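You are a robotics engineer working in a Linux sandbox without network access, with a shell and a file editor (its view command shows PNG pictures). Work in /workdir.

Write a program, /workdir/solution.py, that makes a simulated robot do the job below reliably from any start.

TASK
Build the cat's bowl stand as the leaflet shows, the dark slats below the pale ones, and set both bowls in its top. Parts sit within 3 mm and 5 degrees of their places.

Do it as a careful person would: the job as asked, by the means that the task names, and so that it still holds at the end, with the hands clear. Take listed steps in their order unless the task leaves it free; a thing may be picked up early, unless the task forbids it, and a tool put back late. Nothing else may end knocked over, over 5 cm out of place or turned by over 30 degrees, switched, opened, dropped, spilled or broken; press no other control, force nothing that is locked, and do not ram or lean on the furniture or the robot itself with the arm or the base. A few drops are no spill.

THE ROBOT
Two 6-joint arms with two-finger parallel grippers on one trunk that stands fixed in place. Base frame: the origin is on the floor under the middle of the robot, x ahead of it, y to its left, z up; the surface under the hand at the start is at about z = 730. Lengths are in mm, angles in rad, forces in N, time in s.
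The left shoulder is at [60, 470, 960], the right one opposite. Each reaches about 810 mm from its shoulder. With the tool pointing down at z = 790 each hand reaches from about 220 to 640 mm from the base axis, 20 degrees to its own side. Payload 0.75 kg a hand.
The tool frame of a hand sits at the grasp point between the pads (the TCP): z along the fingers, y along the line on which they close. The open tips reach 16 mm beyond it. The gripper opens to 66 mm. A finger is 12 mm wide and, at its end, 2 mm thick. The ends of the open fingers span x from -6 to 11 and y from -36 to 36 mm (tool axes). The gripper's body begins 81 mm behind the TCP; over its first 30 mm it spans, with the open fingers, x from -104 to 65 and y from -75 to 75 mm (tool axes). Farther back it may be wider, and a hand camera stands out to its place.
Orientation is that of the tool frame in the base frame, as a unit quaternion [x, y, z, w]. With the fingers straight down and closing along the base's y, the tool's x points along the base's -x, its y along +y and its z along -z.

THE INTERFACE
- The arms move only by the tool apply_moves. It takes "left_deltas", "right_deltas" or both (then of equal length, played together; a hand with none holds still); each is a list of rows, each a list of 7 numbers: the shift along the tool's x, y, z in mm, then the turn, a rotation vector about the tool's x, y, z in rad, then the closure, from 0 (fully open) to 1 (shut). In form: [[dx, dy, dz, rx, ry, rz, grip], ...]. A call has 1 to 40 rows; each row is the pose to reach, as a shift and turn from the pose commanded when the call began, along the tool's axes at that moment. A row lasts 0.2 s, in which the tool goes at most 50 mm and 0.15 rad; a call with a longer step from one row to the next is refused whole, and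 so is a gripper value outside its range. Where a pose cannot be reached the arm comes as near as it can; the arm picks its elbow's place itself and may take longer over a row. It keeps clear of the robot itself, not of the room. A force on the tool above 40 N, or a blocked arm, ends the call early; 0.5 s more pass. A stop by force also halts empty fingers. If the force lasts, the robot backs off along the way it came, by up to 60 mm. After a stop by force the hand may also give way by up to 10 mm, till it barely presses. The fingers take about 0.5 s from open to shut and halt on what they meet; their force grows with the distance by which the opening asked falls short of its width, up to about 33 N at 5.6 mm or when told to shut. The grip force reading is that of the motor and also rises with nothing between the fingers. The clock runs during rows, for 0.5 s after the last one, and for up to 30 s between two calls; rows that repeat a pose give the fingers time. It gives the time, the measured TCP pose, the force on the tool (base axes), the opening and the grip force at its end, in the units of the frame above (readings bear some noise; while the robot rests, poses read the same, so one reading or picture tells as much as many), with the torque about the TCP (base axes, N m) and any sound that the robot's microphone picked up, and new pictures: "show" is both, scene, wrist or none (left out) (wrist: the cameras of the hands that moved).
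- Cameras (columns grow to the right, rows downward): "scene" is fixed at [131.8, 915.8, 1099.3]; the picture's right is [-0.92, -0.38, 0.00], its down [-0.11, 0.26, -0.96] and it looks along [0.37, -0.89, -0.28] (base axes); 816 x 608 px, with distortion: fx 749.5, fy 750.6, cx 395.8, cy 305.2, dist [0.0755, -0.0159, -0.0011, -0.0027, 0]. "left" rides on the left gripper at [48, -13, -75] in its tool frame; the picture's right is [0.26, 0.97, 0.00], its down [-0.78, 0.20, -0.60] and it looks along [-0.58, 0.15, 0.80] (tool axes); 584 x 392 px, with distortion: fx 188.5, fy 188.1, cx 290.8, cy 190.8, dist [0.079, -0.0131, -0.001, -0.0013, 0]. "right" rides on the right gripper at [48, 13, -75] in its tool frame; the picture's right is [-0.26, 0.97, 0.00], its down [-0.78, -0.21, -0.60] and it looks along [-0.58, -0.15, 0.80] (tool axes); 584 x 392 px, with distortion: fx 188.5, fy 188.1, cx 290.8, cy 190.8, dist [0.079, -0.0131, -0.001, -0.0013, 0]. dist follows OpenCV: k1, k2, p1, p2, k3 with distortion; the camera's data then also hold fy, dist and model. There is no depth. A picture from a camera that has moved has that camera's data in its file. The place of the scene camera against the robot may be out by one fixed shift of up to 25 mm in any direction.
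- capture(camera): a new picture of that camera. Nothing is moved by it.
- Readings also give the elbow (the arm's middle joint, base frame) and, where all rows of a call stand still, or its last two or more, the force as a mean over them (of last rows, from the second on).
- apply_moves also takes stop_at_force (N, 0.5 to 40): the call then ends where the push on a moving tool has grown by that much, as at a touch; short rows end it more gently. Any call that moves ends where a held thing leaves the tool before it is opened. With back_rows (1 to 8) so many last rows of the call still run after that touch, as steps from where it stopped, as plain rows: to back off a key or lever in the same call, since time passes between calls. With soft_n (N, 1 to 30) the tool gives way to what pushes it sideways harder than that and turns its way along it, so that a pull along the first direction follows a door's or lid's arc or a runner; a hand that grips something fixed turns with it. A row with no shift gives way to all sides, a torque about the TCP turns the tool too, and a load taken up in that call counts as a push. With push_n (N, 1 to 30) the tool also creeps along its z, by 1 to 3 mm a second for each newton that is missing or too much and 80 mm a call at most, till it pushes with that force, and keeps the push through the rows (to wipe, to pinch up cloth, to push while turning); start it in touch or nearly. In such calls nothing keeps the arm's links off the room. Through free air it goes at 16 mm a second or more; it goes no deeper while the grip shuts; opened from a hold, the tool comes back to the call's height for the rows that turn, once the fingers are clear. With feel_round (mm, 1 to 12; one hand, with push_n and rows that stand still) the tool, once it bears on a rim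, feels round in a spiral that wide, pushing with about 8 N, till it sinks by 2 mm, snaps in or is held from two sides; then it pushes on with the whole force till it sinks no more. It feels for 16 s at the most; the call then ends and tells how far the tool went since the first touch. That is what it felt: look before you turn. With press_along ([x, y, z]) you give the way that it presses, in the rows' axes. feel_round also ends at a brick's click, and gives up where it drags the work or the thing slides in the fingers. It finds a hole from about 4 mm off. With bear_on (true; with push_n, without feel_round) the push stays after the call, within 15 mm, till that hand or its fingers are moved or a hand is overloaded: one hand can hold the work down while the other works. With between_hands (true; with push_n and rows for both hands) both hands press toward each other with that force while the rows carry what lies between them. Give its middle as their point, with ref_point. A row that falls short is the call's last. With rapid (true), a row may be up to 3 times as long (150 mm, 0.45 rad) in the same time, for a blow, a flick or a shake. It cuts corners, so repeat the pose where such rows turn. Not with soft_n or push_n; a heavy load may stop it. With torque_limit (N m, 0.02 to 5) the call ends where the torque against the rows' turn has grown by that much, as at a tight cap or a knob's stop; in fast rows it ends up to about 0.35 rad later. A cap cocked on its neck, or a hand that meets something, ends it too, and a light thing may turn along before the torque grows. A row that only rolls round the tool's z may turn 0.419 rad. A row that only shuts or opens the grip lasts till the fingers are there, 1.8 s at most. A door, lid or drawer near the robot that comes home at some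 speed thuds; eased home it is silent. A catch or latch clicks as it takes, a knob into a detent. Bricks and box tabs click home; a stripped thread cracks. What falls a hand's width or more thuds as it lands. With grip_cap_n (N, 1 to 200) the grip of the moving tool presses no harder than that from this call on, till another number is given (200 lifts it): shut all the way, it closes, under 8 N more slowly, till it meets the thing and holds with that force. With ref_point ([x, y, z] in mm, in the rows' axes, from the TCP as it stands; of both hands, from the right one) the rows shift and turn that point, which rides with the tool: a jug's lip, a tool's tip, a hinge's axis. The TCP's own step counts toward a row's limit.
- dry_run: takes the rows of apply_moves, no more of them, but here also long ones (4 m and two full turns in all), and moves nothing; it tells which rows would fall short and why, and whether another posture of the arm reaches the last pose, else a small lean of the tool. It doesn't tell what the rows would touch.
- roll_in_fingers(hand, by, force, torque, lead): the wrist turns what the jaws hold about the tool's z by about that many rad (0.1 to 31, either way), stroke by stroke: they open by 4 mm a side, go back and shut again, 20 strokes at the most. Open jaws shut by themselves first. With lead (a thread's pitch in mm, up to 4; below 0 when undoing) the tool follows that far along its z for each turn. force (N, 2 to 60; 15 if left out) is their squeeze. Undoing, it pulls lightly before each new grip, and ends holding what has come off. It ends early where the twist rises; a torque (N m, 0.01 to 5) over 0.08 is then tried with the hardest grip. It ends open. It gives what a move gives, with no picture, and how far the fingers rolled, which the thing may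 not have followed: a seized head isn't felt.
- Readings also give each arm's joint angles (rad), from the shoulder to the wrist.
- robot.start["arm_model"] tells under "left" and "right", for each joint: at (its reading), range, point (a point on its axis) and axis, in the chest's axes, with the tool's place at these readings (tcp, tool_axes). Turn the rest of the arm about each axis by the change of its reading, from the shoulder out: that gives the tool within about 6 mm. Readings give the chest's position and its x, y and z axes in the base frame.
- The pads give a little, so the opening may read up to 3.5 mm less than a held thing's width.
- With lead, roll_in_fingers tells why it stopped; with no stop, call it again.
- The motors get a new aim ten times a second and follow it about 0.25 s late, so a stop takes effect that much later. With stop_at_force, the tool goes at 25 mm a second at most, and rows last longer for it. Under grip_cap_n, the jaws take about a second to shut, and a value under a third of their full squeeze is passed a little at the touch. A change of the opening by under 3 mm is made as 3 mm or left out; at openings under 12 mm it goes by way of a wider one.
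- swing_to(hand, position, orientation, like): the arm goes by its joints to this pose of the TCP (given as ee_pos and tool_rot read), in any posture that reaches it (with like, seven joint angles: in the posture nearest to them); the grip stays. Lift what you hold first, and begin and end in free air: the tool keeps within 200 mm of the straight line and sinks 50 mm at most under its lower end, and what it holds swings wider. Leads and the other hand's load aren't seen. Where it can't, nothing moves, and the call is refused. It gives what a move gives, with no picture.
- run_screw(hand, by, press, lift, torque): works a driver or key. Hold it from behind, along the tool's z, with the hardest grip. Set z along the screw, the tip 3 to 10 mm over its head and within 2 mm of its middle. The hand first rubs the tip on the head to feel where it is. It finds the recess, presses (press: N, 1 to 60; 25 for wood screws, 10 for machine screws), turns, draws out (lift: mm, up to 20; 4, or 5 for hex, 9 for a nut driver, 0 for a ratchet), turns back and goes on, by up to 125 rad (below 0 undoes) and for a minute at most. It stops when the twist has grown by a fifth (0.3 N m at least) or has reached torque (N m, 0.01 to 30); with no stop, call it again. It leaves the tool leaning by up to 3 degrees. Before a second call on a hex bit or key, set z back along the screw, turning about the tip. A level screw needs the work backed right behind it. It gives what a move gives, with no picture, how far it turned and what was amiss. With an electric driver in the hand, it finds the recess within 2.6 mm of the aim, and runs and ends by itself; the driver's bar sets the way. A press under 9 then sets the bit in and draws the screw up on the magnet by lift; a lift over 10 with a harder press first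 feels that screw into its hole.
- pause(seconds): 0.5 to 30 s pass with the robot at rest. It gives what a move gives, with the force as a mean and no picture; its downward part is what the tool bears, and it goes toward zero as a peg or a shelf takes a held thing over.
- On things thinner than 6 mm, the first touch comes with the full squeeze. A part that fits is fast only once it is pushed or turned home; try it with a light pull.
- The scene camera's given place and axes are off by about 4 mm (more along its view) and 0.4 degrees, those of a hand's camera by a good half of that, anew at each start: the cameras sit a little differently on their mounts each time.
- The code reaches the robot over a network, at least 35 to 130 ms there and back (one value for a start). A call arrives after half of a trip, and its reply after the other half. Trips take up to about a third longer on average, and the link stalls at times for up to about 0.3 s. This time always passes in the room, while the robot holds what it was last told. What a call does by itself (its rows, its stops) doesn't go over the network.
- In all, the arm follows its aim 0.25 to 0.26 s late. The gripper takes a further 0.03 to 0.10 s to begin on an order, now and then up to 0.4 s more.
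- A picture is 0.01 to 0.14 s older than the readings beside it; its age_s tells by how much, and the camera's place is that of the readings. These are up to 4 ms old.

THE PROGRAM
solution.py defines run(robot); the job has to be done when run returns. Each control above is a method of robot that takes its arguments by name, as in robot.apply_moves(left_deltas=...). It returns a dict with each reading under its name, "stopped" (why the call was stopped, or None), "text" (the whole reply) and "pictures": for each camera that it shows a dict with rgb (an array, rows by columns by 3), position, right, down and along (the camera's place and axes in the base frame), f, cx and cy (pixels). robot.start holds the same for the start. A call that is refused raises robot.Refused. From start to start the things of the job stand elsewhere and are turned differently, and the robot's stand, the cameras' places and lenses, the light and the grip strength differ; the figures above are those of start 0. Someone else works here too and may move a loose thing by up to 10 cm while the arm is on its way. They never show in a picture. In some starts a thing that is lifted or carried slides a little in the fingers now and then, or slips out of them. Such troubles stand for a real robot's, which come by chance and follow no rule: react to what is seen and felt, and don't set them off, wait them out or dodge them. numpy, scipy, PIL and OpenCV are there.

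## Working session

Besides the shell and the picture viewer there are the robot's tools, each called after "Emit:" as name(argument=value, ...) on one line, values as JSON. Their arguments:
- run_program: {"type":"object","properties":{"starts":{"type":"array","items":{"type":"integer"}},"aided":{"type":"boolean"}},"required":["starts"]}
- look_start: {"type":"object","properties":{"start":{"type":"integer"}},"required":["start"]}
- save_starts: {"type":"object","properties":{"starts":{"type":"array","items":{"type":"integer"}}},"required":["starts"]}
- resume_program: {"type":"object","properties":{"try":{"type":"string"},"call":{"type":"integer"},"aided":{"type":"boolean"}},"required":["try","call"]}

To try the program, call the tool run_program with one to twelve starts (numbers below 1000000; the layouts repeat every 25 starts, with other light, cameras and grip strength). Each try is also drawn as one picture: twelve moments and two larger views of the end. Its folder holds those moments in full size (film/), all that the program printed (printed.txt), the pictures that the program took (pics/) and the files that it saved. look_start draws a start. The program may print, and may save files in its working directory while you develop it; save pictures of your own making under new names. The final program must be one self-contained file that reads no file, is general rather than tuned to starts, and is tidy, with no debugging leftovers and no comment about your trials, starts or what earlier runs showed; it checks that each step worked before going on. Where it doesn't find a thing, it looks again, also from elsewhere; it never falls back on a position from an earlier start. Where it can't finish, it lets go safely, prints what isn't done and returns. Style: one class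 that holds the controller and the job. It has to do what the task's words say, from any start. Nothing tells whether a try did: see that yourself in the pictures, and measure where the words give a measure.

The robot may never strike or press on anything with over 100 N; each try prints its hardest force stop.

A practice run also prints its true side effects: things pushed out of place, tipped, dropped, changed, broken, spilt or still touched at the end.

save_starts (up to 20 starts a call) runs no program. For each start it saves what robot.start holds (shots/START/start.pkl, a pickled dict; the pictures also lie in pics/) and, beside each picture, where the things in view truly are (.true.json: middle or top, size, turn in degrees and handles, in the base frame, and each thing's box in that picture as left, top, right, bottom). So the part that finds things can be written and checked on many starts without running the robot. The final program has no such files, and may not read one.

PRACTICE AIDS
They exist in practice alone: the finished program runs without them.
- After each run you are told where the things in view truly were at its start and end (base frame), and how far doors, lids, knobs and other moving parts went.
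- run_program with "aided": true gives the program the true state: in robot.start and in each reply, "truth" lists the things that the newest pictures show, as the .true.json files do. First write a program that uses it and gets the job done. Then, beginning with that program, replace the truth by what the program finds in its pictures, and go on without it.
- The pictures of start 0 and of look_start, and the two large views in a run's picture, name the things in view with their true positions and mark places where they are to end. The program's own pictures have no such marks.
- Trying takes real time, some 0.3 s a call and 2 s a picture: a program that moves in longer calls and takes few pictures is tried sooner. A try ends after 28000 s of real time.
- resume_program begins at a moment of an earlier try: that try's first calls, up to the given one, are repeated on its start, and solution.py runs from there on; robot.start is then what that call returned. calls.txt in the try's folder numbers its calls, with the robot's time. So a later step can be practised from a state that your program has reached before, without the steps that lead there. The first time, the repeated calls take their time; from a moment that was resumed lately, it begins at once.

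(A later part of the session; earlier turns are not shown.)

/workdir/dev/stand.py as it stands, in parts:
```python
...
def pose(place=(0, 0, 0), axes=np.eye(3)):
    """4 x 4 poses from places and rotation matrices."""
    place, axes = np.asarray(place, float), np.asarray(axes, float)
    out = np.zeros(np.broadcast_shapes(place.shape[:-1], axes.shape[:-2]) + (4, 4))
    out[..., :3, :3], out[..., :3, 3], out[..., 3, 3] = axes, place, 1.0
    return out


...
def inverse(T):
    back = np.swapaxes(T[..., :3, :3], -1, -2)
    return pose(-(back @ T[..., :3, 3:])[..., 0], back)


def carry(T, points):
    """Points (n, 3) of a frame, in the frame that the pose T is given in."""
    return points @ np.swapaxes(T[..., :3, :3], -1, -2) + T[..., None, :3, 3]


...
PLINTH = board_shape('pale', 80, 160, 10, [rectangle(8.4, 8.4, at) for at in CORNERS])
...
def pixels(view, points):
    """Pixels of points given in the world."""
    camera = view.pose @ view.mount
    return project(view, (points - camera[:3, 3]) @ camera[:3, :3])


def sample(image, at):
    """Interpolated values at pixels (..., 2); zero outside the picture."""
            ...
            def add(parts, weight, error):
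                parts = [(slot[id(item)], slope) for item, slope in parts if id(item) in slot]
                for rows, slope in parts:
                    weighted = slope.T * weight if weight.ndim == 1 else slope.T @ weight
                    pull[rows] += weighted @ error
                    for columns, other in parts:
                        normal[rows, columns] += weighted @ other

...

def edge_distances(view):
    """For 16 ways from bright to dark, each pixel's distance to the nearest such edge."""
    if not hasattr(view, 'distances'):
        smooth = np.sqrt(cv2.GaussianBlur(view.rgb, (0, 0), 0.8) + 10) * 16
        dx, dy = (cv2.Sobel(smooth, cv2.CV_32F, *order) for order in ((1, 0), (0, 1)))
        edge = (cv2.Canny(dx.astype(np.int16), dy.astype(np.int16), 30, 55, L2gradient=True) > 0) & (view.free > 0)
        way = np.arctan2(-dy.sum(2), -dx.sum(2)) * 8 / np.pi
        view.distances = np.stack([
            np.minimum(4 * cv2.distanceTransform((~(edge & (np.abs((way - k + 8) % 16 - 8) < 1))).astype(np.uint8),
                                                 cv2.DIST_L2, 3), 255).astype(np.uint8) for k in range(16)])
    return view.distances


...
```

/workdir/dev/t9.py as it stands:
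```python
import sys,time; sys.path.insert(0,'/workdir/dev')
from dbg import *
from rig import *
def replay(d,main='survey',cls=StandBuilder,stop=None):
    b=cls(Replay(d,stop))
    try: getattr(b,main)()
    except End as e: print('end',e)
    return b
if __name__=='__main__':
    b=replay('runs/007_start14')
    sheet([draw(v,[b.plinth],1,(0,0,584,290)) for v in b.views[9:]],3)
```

Emit:
run_program(starts=[3,5,10,12,13,17,18,22])

```text
start 3: the program ran to its end; ended at 73 s after 41 calls; force stops 0; side effects: none; picture: runs/008_start3/film.png
truly, at the start (base frame, mm): grooved leg middle [342.0, 157.0, 789.0], turned 168.0 degrees; grooved leg middle [389.0, 239.0, 789.0], turned -46.0 degrees; grooved leg middle [450.0, 212.0, 789.0], turned 5.0 degrees; grooved leg middle [553.0, -316.0, 789.0], turned 91.0 degrees; dark side slat middle [515.0, -138.0, 758.0], turned 0.0 degrees; dark side slat middle [515.0, -206.0, 758.0], turned 0.0 degrees; pale side slat middle [515.0, -172.0, 758.0], turned 0.0 degrees; pale side slat middle [366.0, -131.0, 758.0], turned 89.0 degrees; end panel middle [435.0, 480.0, 774.0], turned 0.0 degrees; end panel middle [575.0, 480.0, 774.0], turned 0.0 degrees; stand top middle [520.0, 360.0, 768.0], turned 0.0 degrees; cat bowl middle [428.0, -396.0, 762.0], turned 69.0 degrees; cat bowl middle [674.0, -305.0, 763.0], turned -124.0 degrees; stand plinth middle [560.0, 62.0, 753.0], turned -90.0 degrees; bowl stand job board middle [595.0, 62.0, 745.0], turned -90.0 degrees
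truly, at the end (base frame, mm): grooved leg middle [342.0, 157.0, 789.0], turned 168.0 degrees; grooved leg middle [389.0, 239.0, 789.0], turned -46.0 degrees; grooved leg middle [450.0, 212.0, 789.0], turned 5.0 degrees; grooved leg middle [553.0, -316.0, 789.0], turned 91.0 degrees; dark side slat middle [515.0, -138.0, 758.0], turned 0.0 degrees; dark side slat middle [515.0, -206.0, 758.0], turned 0.0 degrees; pale side slat middle [515.0, -172.0, 758.0], turned 0.0 degrees; pale side slat middle [366.0, -131.0, 758.0], turned 89.0 degrees; end panel middle [435.0, 480.0, 774.0], turned 0.0 degrees; end panel middle [575.0, 480.0, 774.0], turned 0.0 degrees; stand top middle [520.0, 360.0, 768.0], turned 0.0 degrees; cat bowl middle [428.0, -396.0, 762.0], turned 69.0 degrees; cat bowl middle [674.0, -305.0, 763.0], turned -124.0 degrees; scrap tray middle [612.0, -450.0, 741.0], turned -90.0 degrees
real 73 s, calls 41

start 5: the program ran to its end; ended at 72 s after 41 calls; force stops 0; side effects: none; picture: runs/008_start5/film.png
truly, at the start (base frame, mm): grooved leg middle [366.0, 251.0, 773.0], turned -2.0 degrees; grooved leg middle [311.0, 28.0, 789.0], turned -168.0 degrees; grooved leg middle [320.0, 234.0, 789.0], turned -1.0 degrees; grooved leg middle [395.0, -72.0, 789.0], turned 178.0 degrees; dark side slat middle [465.0, -138.0, 758.0], turned 0.0 degrees; dark side slat middle [465.0, -206.0, 758.0], turned 0.0 degrees; pale side slat middle [465.0, -172.0, 758.0], turned 0.0 degrees; pale side slat middle [287.0, -176.0, 758.0], turned -88.0 degrees; end panel middle [385.0, 480.0, 774.0], turned 0.0 degrees; end panel middle [525.0, 480.0, 774.0], turned 0.0 degrees; stand top middle [470.0, 360.0, 768.0], turned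 0.0 degrees; cat bowl middle [387.0, -359.0, 763.0], turned 91.0 degrees; cat bowl middle [540.0, -323.0, 763.0], turned -90.0 degrees; stand plinth middle [510.0, 62.0, 753.0], turned -90.0 degrees; bowl stand job board middle [545.0, 62.0, 745.0], turned -90.0 degrees
truly, at the end (base frame, mm): grooved leg middle [366.0, 251.0, 773.0], turned -2.0 degrees; grooved leg middle [311.0, 28.0, 789.0], turned -168.0 degrees; grooved leg middle [320.0, 234.0, 789.0], turned -1.0 degrees; grooved leg middle [395.0, -72.0, 789.0], turned 178.0 degrees; dark side slat middle [465.0, -138.0, 758.0], turned 0.0 degrees; dark side slat middle [465.0, -206.0, 758.0], turned 0.0 degrees; pale side slat middle [465.0, -172.0, 758.0], turned 0.0 degrees; pale side slat middle [287.0, -176.0, 758.0], turned -88.0 degrees; end panel middle [385.0, 480.0, 774.0], turned 0.0 degrees; end panel middle [525.0, 480.0, 774.0], turned 0.0 degrees; stand top middle [470.0, 360.0, 768.0], turned 0.0 degrees; cat bowl middle [387.0, -359.0, 763.0], turned 91.0 degrees; cat bowl middle [540.0, -323.0, 763.0], turned -90.0 degrees; scrap tray middle [562.0, -450.0, 741.0], turned -90.0 degrees; clogged filter middle [645.0, -450.0, 747.0], turned -90.0 degrees
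real 66 s, calls 41

start 10: the program ran to its end; ended at 71 s after 41 calls; force stops 0; side effects: none; picture: runs/008_start10/film.png
truly, at the start (base frame, mm): grooved leg middle [356.0, 247.0, 789.0], turned -112.0 degrees; grooved leg middle [447.0, 244.0, 789.0], turned 104.0 degrees; grooved leg middle [353.0, -97.0, 789.0], turned 128.0 degrees; grooved leg middle [483.0, 200.0, 779.0], turned 21.0 degrees; dark side slat middle [515.0, -138.0, 758.0], turned 0.0 degrees; dark side slat middle [515.0, -206.0, 758.0], turned 0.0 degrees; pale side slat middle [565.0, -174.0, 758.0], turned -177.0 degrees; pale side slat middle [515.0, -240.0, 758.0], turned 0.0 degrees; end panel middle [435.0, 480.0, 774.0], turned 0.0 degrees; end panel middle [575.0, 480.0, 774.0], turned 0.0 degrees; stand top middle [520.0, 360.0, 768.0], turned 0.0 degrees; cat bowl middle [440.0, -323.0, 763.0], turned -90.0 degrees; cat bowl middle [590.0, -323.0, 763.0], turned -90.0 degrees; stand plinth middle [560.0, 62.0, 753.0], turned -90.0 degrees; bowl stand job board middle [595.0, 62.0, 745.0], turned -90.0 degrees; bowl stand leaflet middle [766.0, 62.0, 875.0], turned -90.0 degrees
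truly, at the end (base frame, mm): grooved leg middle [356.0, 247.0, 789.0], turned -112.0 degrees; grooved leg middle [447.0, 244.0, 789.0], turned 104.0 degrees; grooved leg middle [353.0, -97.0, 789.0], turned 128.0 degrees; grooved leg middle [483.0, 200.0, 779.0], turned 21.0 degrees; dark side slat middle [515.0, -138.0, 758.0], turned 0.0 degrees; dark side slat middle [515.0, -206.0, 758.0], turned 0.0 degrees; pale side slat middle [565.0, -174.0, 758.0], turned -177.0 degrees; pale side slat middle [515.0, -240.0, 758.0], turned 0.0 degrees; end panel middle [435.0, 480.0, 774.0], turned 0.0 degrees; end panel middle [575.0, 480.0, 774.0], turned 0.0 degrees; stand top middle [520.0, 360.0, 768.0], turned 0.0 degrees; cat bowl middle [440.0, -323.0, 763.0], turned -90.0 degrees; cat bowl middle [590.0, -323.0, 763.0], turned -90.0 degrees; scrap tray middle [612.0, -450.0, 741.0], turned -90.0 degrees; clogged filter middle [695.0, -450.0, 747.0], turned -90.0 degrees
real 67 s, calls 41

start 12: the program ran to its end; ended at 72 s after 41 calls; force stops 0; side effects: none; picture: runs/008_start12/film.png
truly, at the start (base frame, mm): grooved leg middle [395.0, 217.0, 789.0], turned 95.0 degrees; grooved leg middle [436.0, -96.0, 789.0], turned 59.0 degrees; grooved leg middle [473.0, -8.0, 777.0], turned 0.0 degrees; grooved leg middle [445.0, 223.0, 789.0], turned -103.0 degrees; dark side slat middle [515.0, -138.0, 758.0], turned 0.0 degrees; dark side slat middle [515.0, -206.0, 758.0], turned 0.0 degrees; pale side slat middle [358.0, -25.0, 758.0], turned 86.0 degrees; pale side slat middle [515.0, -240.0, 758.0], turned 0.0 degrees; end panel middle [435.0, 480.0, 774.0], turned 0.0 degrees; end panel middle [575.0, 480.0, 774.0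], turned 0.0 degrees; stand top middle [520.0, 360.0, 768.0], turned 0.0 degrees; cat bowl middle [409.0, -346.0, 763.0], turned -22.0 degrees; cat bowl middle [590.0, -323.0, 763.0], turned -90.0 degrees; scrap tray middle [612.0, -450.0, 741.0], turned -90.0 degrees; stand plinth middle [560.0, 62.0, 753.0], turned -90.0 degrees; bowl stand job board middle [595.0, 62.0, 745.0], turned -90.0 degrees
truly, at the end (base frame, mm): grooved leg middle [395.0, 217.0, 789.0], turned 95.0 degrees; grooved leg middle [436.0, -96.0, 789.0], turned 59.0 degrees; grooved leg middle [473.0, -8.0, 777.0], turned 0.0 degrees; grooved leg middle [445.0, 223.0, 789.0], turned -103.0 degrees; dark side slat middle [515.0, -138.0, 758.0], turned 0.0 degrees; dark side slat middle [515.0, -206.0, 758.0], turned 0.0 degrees; pale side slat middle [358.0, -25.0, 758.0], turned 86.0 degrees; pale side slat middle [515.0, -240.0, 758.0], turned 0.0 degrees; end panel middle [435.0, 480.0, 774.0], turned 0.0 degrees; end panel middle [575.0, 480.0, 774.0], turned 0.0 degrees; stand top middle [520.0, 360.0, 768.0], turned 0.0 degrees; cat bowl middle [409.0, -346.0, 763.0], turned -22.0 degrees; cat bowl middle [590.0, -323.0, 763.0], turned -90.0 degrees; scrap tray middle [612.0, -450.0, 741.0], turned -90.0 degrees
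real 63 s, calls 41

start 13: the program ran to its end; ended at 70 s after 41 calls; force stops 0; side effects: none; picture: runs/008_start13/film.png
truly, at the start (base frame, mm): grooved leg middle [347.0, 174.0, 789.0], turned 16.0 degrees; grooved leg middle [345.0, -83.0, 789.0], turned -58.0 degrees; grooved leg middle [348.0, 101.0, 789.0], turned 0.0 degrees; grooved leg middle [396.0, -244.0, 789.0], turned 42.0 degrees; dark side slat middle [515.0, -138.0, 758.0], turned 0.0 degrees; dark side slat middle [515.0, -206.0, 758.0], turned 0.0 degrees; pale side slat middle [515.0, -172.0, 758.0], turned 0.0 degrees; pale side slat middle [597.0, -240.0, 758.0], turned 179.0 degrees; end panel middle [435.0, 480.0, 774.0], turned 0.0 degrees; end panel middle [575.0, 480.0, 774.0], turned 0.0 degrees; stand top middle [520.0, 360.0, 768.0], turned 0.0 degrees; cat bowl middle [437.0, -405.0, 760.0], turned 173.0 degrees; cat bowl middle [590.0, -323.0, 763.0], turned -90.0 degrees; stand plinth middle [560.0, 62.0, 753.0], turned -90.0 degrees; bowl stand job board middle [595.0, 62.0, 745.0], turned -90.0 degrees; scrap tray middle [612.0, -450.0, 741.0], turned -90.0 degrees
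truly, at the end (base frame, mm): grooved leg middle [347.0, 174.0, 789.0], turned 16.0 degrees; grooved leg middle [345.0, -83.0, 789.0], turned -58.0 degrees; grooved leg middle [348.0, 101.0, 789.0], turned 0.0 degrees; grooved leg middle [396.0, -244.0, 789.0], turned 42.0 degrees; dark side slat middle [515.0, -138.0, 758.0], turned 0.0 degrees; dark side slat middle [515.0, -206.0, 758.0], turned 0.0 degrees; pale side slat middle [515.0, -172.0, 758.0], turned 0.0 degrees; pale side slat middle [597.0, -240.0, 758.0], turned 179.0 degrees; end panel middle [435.0, 480.0, 774.0], turned 0.0 degrees; end panel middle [575.0, 480.0, 774.0], turned 0.0 degrees; stand top middle [520.0, 360.0, 768.0], turned 0.0 degrees; cat bowl middle [437.0, -405.0, 760.0], turned 173.0 degrees; cat bowl middle [590.0, -323.0, 763.0], turned -90.0 degrees; scrap tray middle [612.0, -450.0, 741.0], turned -90.0 degrees; clogged filter middle [695.0, -450.0, 747.0], turned -90.0 degrees
real 68 s, calls 41

start 17: the program ran to its end; ended at 71 s after 41 calls; force stops 0; side effects: none; picture: runs/008_start17/film.png
truly, at the start (base frame, mm): grooved leg middle [348.0, 176.0, 789.0], turned 41.0 degrees; grooved leg middle [472.0, 37.0, 777.0], turned -81.0 degrees; grooved leg middle [351.0, 83.0, 789.0], turned 41.0 degrees; grooved leg middle [465.0, -114.0, 756.0], turned 83.0 degrees; dark side slat middle [515.0, -139.0, 758.0], turned 0.0 degrees; dark side slat middle [515.0, -206.0, 758.0], turned 0.0 degrees; pale side slat middle [515.0, -172.0, 758.0], turned 0.0 degrees; pale side slat middle [515.0, -240.0, 758.0], turned 0.0 degrees; end panel middle [435.0, 480.0, 774.0], turned 0.0 degrees; end panel middle [575.0, 480.0, 774.0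], turned 0.0 degrees; stand top middle [520.0, 360.0, 768.0], turned 0.0 degrees; cat bowl middle [430.0, -403.0, 760.0], turned -77.0 degrees; cat bowl middle [590.0, -323.0, 763.0], turned -90.0 degrees; stand plinth middle [560.0, 62.0, 753.0], turned -90.0 degrees
truly, at the end (base frame, mm): grooved leg middle [348.0, 176.0, 789.0], turned 41.0 degrees; grooved leg middle [472.0, 37.0, 777.0], turned -81.0 degrees; grooved leg middle [351.0, 83.0, 789.0], turned 41.0 degrees; grooved leg middle [465.0, -114.0, 756.0], turned 83.0 degrees; dark side slat middle [515.0, -139.0, 758.0], turned 0.0 degrees; dark side slat middle [515.0, -206.0, 758.0], turned 0.0 degrees; pale side slat middle [515.0, -172.0, 758.0], turned 0.0 degrees; pale side slat middle [515.0, -240.0, 758.0], turned 0.0 degrees; end panel middle [435.0, 480.0, 774.0], turned 0.0 degrees; end panel middle [575.0, 480.0, 774.0], turned 0.0 degrees; stand top middle [520.0, 360.0, 768.0], turned 0.0 degrees; cat bowl middle [430.0, -403.0, 760.0], turned -77.0 degrees; cat bowl middle [590.0, -323.0, 763.0], turned -90.0 degrees; scrap tray middle [612.0, -450.0, 741.0], turned -90.0 degrees; clogged filter middle [695.0, -450.0, 747.0], turned -90.0 degrees
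real 69 s, calls 41

start 18: the program ran to its end; ended at 70 s after 41 calls; force stops 0; side effects: none; picture: runs/008_start18/film.png
truly, at the start (base frame, mm): grooved leg middle [364.0, 1.0, 789.0], turned -115.0 degrees; grooved leg middle [363.0, 158.0, 789.0], turned -149.0 degrees; grooved leg middle [352.0, 65.0, 789.0], turned 30.0 degrees; grooved leg middle [453.0, 19.0, 789.0], turned -89.0 degrees; dark side slat middle [515.0, -138.0, 758.0], turned 0.0 degrees; dark side slat middle [515.0, -206.0, 758.0], turned 0.0 degrees; pale side slat middle [536.0, -239.0, 758.0], turned 0.0 degrees; pale side slat middle [357.0, -270.0, 758.0], turned 87.0 degrees; end panel middle [435.0, 480.0, 774.0], turned 0.0 degrees; end panel middle [575.0, 480.0, 774.0], turned 0.0 degrees; stand top middle [520.0, 360.0, 768.0], turned 0.0 degrees; cat bowl middle [440.0, -323.0, 763.0], turned -90.0 degrees; cat bowl middle [590.0, -323.0, 763.0], turned -90.0 degrees; stand plinth middle [560.0, 62.0, 753.0], turned -90.0 degrees; bowl stand job board middle [595.0, 62.0, 745.0], turned -90.0 degrees
truly, at the end (base frame, mm): grooved leg middle [364.0, 1.0, 789.0], turned -115.0 degrees; grooved leg middle [363.0, 158.0, 789.0], turned -149.0 degrees; grooved leg middle [352.0, 65.0, 789.0], turned 30.0 degrees; grooved leg middle [453.0, 19.0, 789.0], turned -89.0 degrees; dark side slat middle [515.0, -138.0, 758.0], turned 0.0 degrees; dark side slat middle [515.0, -206.0, 758.0], turned 0.0 degrees; pale side slat middle [536.0, -239.0, 758.0], turned 0.0 degrees; pale side slat middle [357.0, -270.0, 758.0], turned 87.0 degrees; end panel middle [435.0, 480.0, 774.0], turned 0.0 degrees; end panel middle [575.0, 480.0, 774.0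], turned 0.0 degrees; stand top middle [520.0, 360.0, 768.0], turned 0.0 degrees; cat bowl middle [440.0, -323.0, 763.0], turned -90.0 degrees; cat bowl middle [590.0, -323.0, 763.0], turned -90.0 degrees; scrap tray middle [612.0, -450.0, 741.0], turned -90.0 degrees
real 65 s, calls 41

start 22: the program ran to its end; ended at 71 s after 41 calls; force stops 0; side effects: none; picture: runs/008_start22/film.png
truly, at the start (base frame, mm): grooved leg middle [300.0, 37.0, 789.0], turned -95.0 degrees; grooved leg middle [423.0, 123.0, 777.0], turned -82.0 degrees; grooved leg middle [313.0, 91.0, 789.0], turned -165.0 degrees; grooved leg middle [360.0, 54.0, 790.0], turned 0.0 degrees; dark side slat middle [465.0, -38.0, 758.0], turned 0.0 degrees; dark side slat middle [465.0, -106.0, 758.0], turned 0.0 degrees; pale side slat middle [465.0, -72.0, 758.0], turned 0.0 degrees; pale side slat middle [465.0, -140.0, 758.0], turned 0.0 degrees; end panel middle [385.0, 580.0, 774.0], turned 0.0 degrees; end panel middle [525.0, 580.0, 774.0], turned 0.0 degrees; stand top middle [470.0, 460.0, 768.0], turned 0.0 degrees; cat bowl middle [401.0, -302.0, 760.0], turned -85.0 degrees; cat bowl middle [540.0, -223.0, 763.0], turned -90.0 degrees; stand plinth middle [510.0, 162.0, 753.0], turned -90.0 degrees; bowl stand job board middle [545.0, 162.0, 745.0], turned -90.0 degrees; bowl stand leaflet middle [716.0, 162.0, 875.0], turned -90.0 degrees
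truly, at the end (base frame, mm): grooved leg middle [300.0, 37.0, 789.0], turned -95.0 degrees; grooved leg middle [423.0, 123.0, 777.0], turned -82.0 degrees; grooved leg middle [313.0, 91.0, 789.0], turned -165.0 degrees; grooved leg middle [360.0, 54.0, 790.0], turned 0.0 degrees; dark side slat middle [465.0, -38.0, 758.0], turned 0.0 degrees; dark side slat middle [465.0, -106.0, 758.0], turned 0.0 degrees; pale side slat middle [465.0, -72.0, 758.0], turned 0.0 degrees; pale side slat middle [465.0, -140.0, 758.0], turned 0.0 degrees; end panel middle [385.0, 580.0, 774.0], turned 0.0 degrees; end panel middle [525.0, 580.0, 774.0], turned 0.0 degrees; stand top middle [470.0, 460.0, 768.0], turned 0.0 degrees; cat bowl middle [401.0, -302.0, 760.0], turned -85.0 degrees; cat bowl middle [540.0, -223.0, 763.0], turned -90.0 degrees; scrap tray middle [562.0, -350.0, 741.0], turned -90.0 degrees; stand plinth middle [510.0, 162.0, 753.0], turned -90.0 degrees; bowl stand job board middle [545.0, 162.0, 745.0], turned -90.0 degrees
real 69 s, calls 41
```

```bash
cd /workdir; cat > dev/cache.py <<'E'
import sys,time,glob,json,os; sys.path.insert(0,'/workdir/dev')
from t9 import *
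def truth(s):
    out=[]
    for f in sorted(glob.glob(f'/workdir/shots/{s%25}/pics/000_*.true.json')):
        for t in json.load(open(f))['things']:
            if not any(t['name']==o['name'] and t['centre']==o['centre'] for o in out): out.append(t)
    return out
def save(b,s):
    b.robot=None
    for v in b.views:
        v.rgb=v.rgb.astype(np.uint8); v.free=v.free.astype(np.uint8); v.__dict__.pop('distances',None); v.robot=[]
    pickle.dump(b,open(f'/workdir/v/survey{s}.pkl','wb'))
def load(s):
    b=pickle.load(open(f'/workdir/v/survey{s}.pkl','rb')); b.plinth.shape=PLINTH
    for v in b.views: v.rgb=v.rgb.astype(np.float32); v.free=v.free.astype(np.float32)
    b.off=b.plinth.pose[:3,3]-[*[t for t in truth(s) if 'plinth' in t['name']][0]['centre'][:2],755]
    b.back=pose(b.plinth.pose[:3,3]-b.off)@inverse(b.plinth.pose)
    return b
STARTS=[0,3,5,10,12,13,14,17,18,22]
if __name__=='__main__':
    for s in STARTS:
        b=replay(glob.glob(f'runs/00[78]_start{s}')[0]); save(b,s)
E
python dev/cache.py; cat > dev/t10.py <<'E'
from cache import *
for s in STARTS:
    b=load(s); T=truth(s); F=inverse(b.back); P=b.plinth.pose[:3,3]-b.off
    pts={'leg':[t['centre'] for t in T if 'leg' in t['name']],'plinth':[P+[20,y,10] for y in(-80,0,80)],'board':[P+[x,y,-13] for x,y in((-220,-60),(-220,60),(-220,150),(0,185),(-100,0),(-220,-150),(-220,300))],
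     'rack':[P+[-150,y,3] for y in(-72,0,72)],'bench':[P+[x,-500,-25] for x in(-200,-180)],'dark':[np.add(t['centre'],[x,0,15]) for t in T if 'dark' in t['name'] for x in (-50,50)]}
    for side in (b.views[:9],b.views[9:]):
        row=[]
        for k,p in pts.items():
            c=[]
            for v in side:
                at=pixels(v,carry(F,np.array(p,float))); ok=sample(v.free,at)>.99; c+=list(sample(v.rgb,at)[ok])
            if len(c):
                c=np.log(np.array(c)+8); row.append('%s %3d %.2f %.2f'%(k,np.exp(np.median(c[:,1])),np.median(c[:,0]-c[:,1]),np.median(c[:,1]-c[:,2])))
                if k=='leg': row[-1]+=' (%.2f %.2f)'%(np.percentile(c[:,0]-c[:,1],15),np.percentile(c[:,1]-c[:,2],15))
        print(s,' | '.join(row))
E
cd dev; python t10.py
```

```text
0 leg 110 0.41 0.48 (0.30 0.39) | plinth 250 0.04 0.13 | board 141 0.02 0.11 | rack 201 0.13 0.24 | bench 124 0.05 0.14 | dark 103 0.19 0.15
0 leg 144 0.35 0.41 (0.32 0.35) | plinth 248 0.05 0.12 | board 152 0.03 0.08 | rack 203 0.14 0.21 | bench 173 0.14 0.26 | dark 105 0.20 0.12
3 leg  89 0.44 0.44 (0.36 0.36) | plinth 236 0.07 0.11 | board 134 0.01 0.06 | rack 184 0.14 0.19 | bench 129 0.13 0.21 | dark  92 0.19 0.10
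3 leg 103 0.42 0.47 (0.39 0.46) | plinth 238 0.07 0.13 | board 141 0.02 0.07 | rack 182 0.15 0.21 | bench 111 0.15 0.25 | dark  99 0.21 0.10
5 leg 116 0.41 0.50 (0.37 0.46) | plinth 236 0.06 0.14 | board 123 0.01 0.11 | rack 181 0.15 0.24 | bench 172 0.12 0.24 | dark  95 0.18 0.13
5 leg  90 0.47 0.51 (0.40 0.42) | plinth 237 0.09 0.15 | board 158 0.03 0.10 | rack 188 0.17 0.23 | bench 179 0.17 0.29 | dark 102 0.22 0.12
10 leg 113 0.40 0.45 (0.33 0.40) | plinth 222 0.06 0.12 | board 131 0.02 0.08 | rack 182 0.14 0.22 | bench 157 0.04 0.08 | dark  92 0.19 0.14
10 leg  85 0.55 0.56 (0.46 0.49) | plinth 229 0.14 0.19 | board 138 0.10 0.13 | rack 186 0.22 0.27 | bench 166 0.24 0.34 | dark  97 0.29 0.17
12 leg 113 0.40 0.48 (0.38 0.42) | plinth 236 0.04 0.11 | board 135 -0.01 0.07 | rack 195 0.12 0.20 | bench 163 -0.06 -0.05 | dark  89 0.17 0.10
12 leg  89 0.41 0.45 (0.30 0.39) | plinth 241 0.00 0.09 | board 161 -0.05 0.04 | rack 197 0.07 0.16 | bench 182 0.05 0.16 | dark  97 0.13 0.05
13 leg 100 0.42 0.46 (0.39 0.41) | plinth 230 0.08 0.15 | board 129 0.03 0.10 | rack 187 0.15 0.23 | bench  76 0.49 0.64 | dark  99 0.20 0.15
13 leg  90 0.45 0.52 (0.37 0.35) | plinth 228 0.06 0.13 | board 139 0.02 0.11 | rack 189 0.12 0.20 | bench 155 0.15 0.28 | dark  94 0.19 0.11
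14 leg 105 0.44 0.54 (0.40 0.49) | plinth 237 0.09 0.16 | board 129 0.06 0.13 | rack 190 0.19 0.27 | bench 140 0.20 0.32 | dark  97 0.22 0.18
14 leg  83 0.43 0.51 (0.40 0.45) | plinth 221 0.05 0.13 | board 121 0.03 0.12 | rack 168 0.14 0.23 | bench 139 0.15 0.30 | dark  90 0.19 0.13
17 leg 112 0.41 0.47 (0.37 0.42) | plinth 220 0.08 0.13 | board 123 0.04 0.09 | rack 181 0.15 0.23 | bench 126 0.16 0.27 | dark  89 0.19 0.13
17 leg 144 0.38 0.44 (0.35 0.40) | plinth 260 0.01 0.11 | board 143 0.07 0.13 | rack 205 0.12 0.19 | bench 124 0.15 0.26 | dark 110 0.19 0.10
18 leg 114 0.28 0.39 (0.23 0.35) | plinth 248 -0.06 0.05 | board 132 -0.12 0.00 | rack 185 0.02 0.15 | bench 170 -0.07 0.02 | dark 101 0.06 0.04
18 leg  76 0.45 0.46 (0.40 0.35) | plinth 230 0.07 0.10 | board 131 0.02 0.05 | rack 171 0.15 0.18 | bench 156 0.15 0.25 | dark  95 0.20 0.08
22 leg  94 0.40 0.40 (0.35 0.38) | plinth 217 0.03 0.05 | board 114 -0.02 0.01 | rack 164 0.11 0.14 | bench 141 0.10 0.19 | dark  86 0.14 0.04
22 leg  88 0.45 0.45 (0.42 0.42) | plinth 242 0.07 0.11 | board 153 0.02 0.07 | rack 186 0.16 0.19 | bench 164 0.16 0.27 | dark 104 0.20 0.09
```

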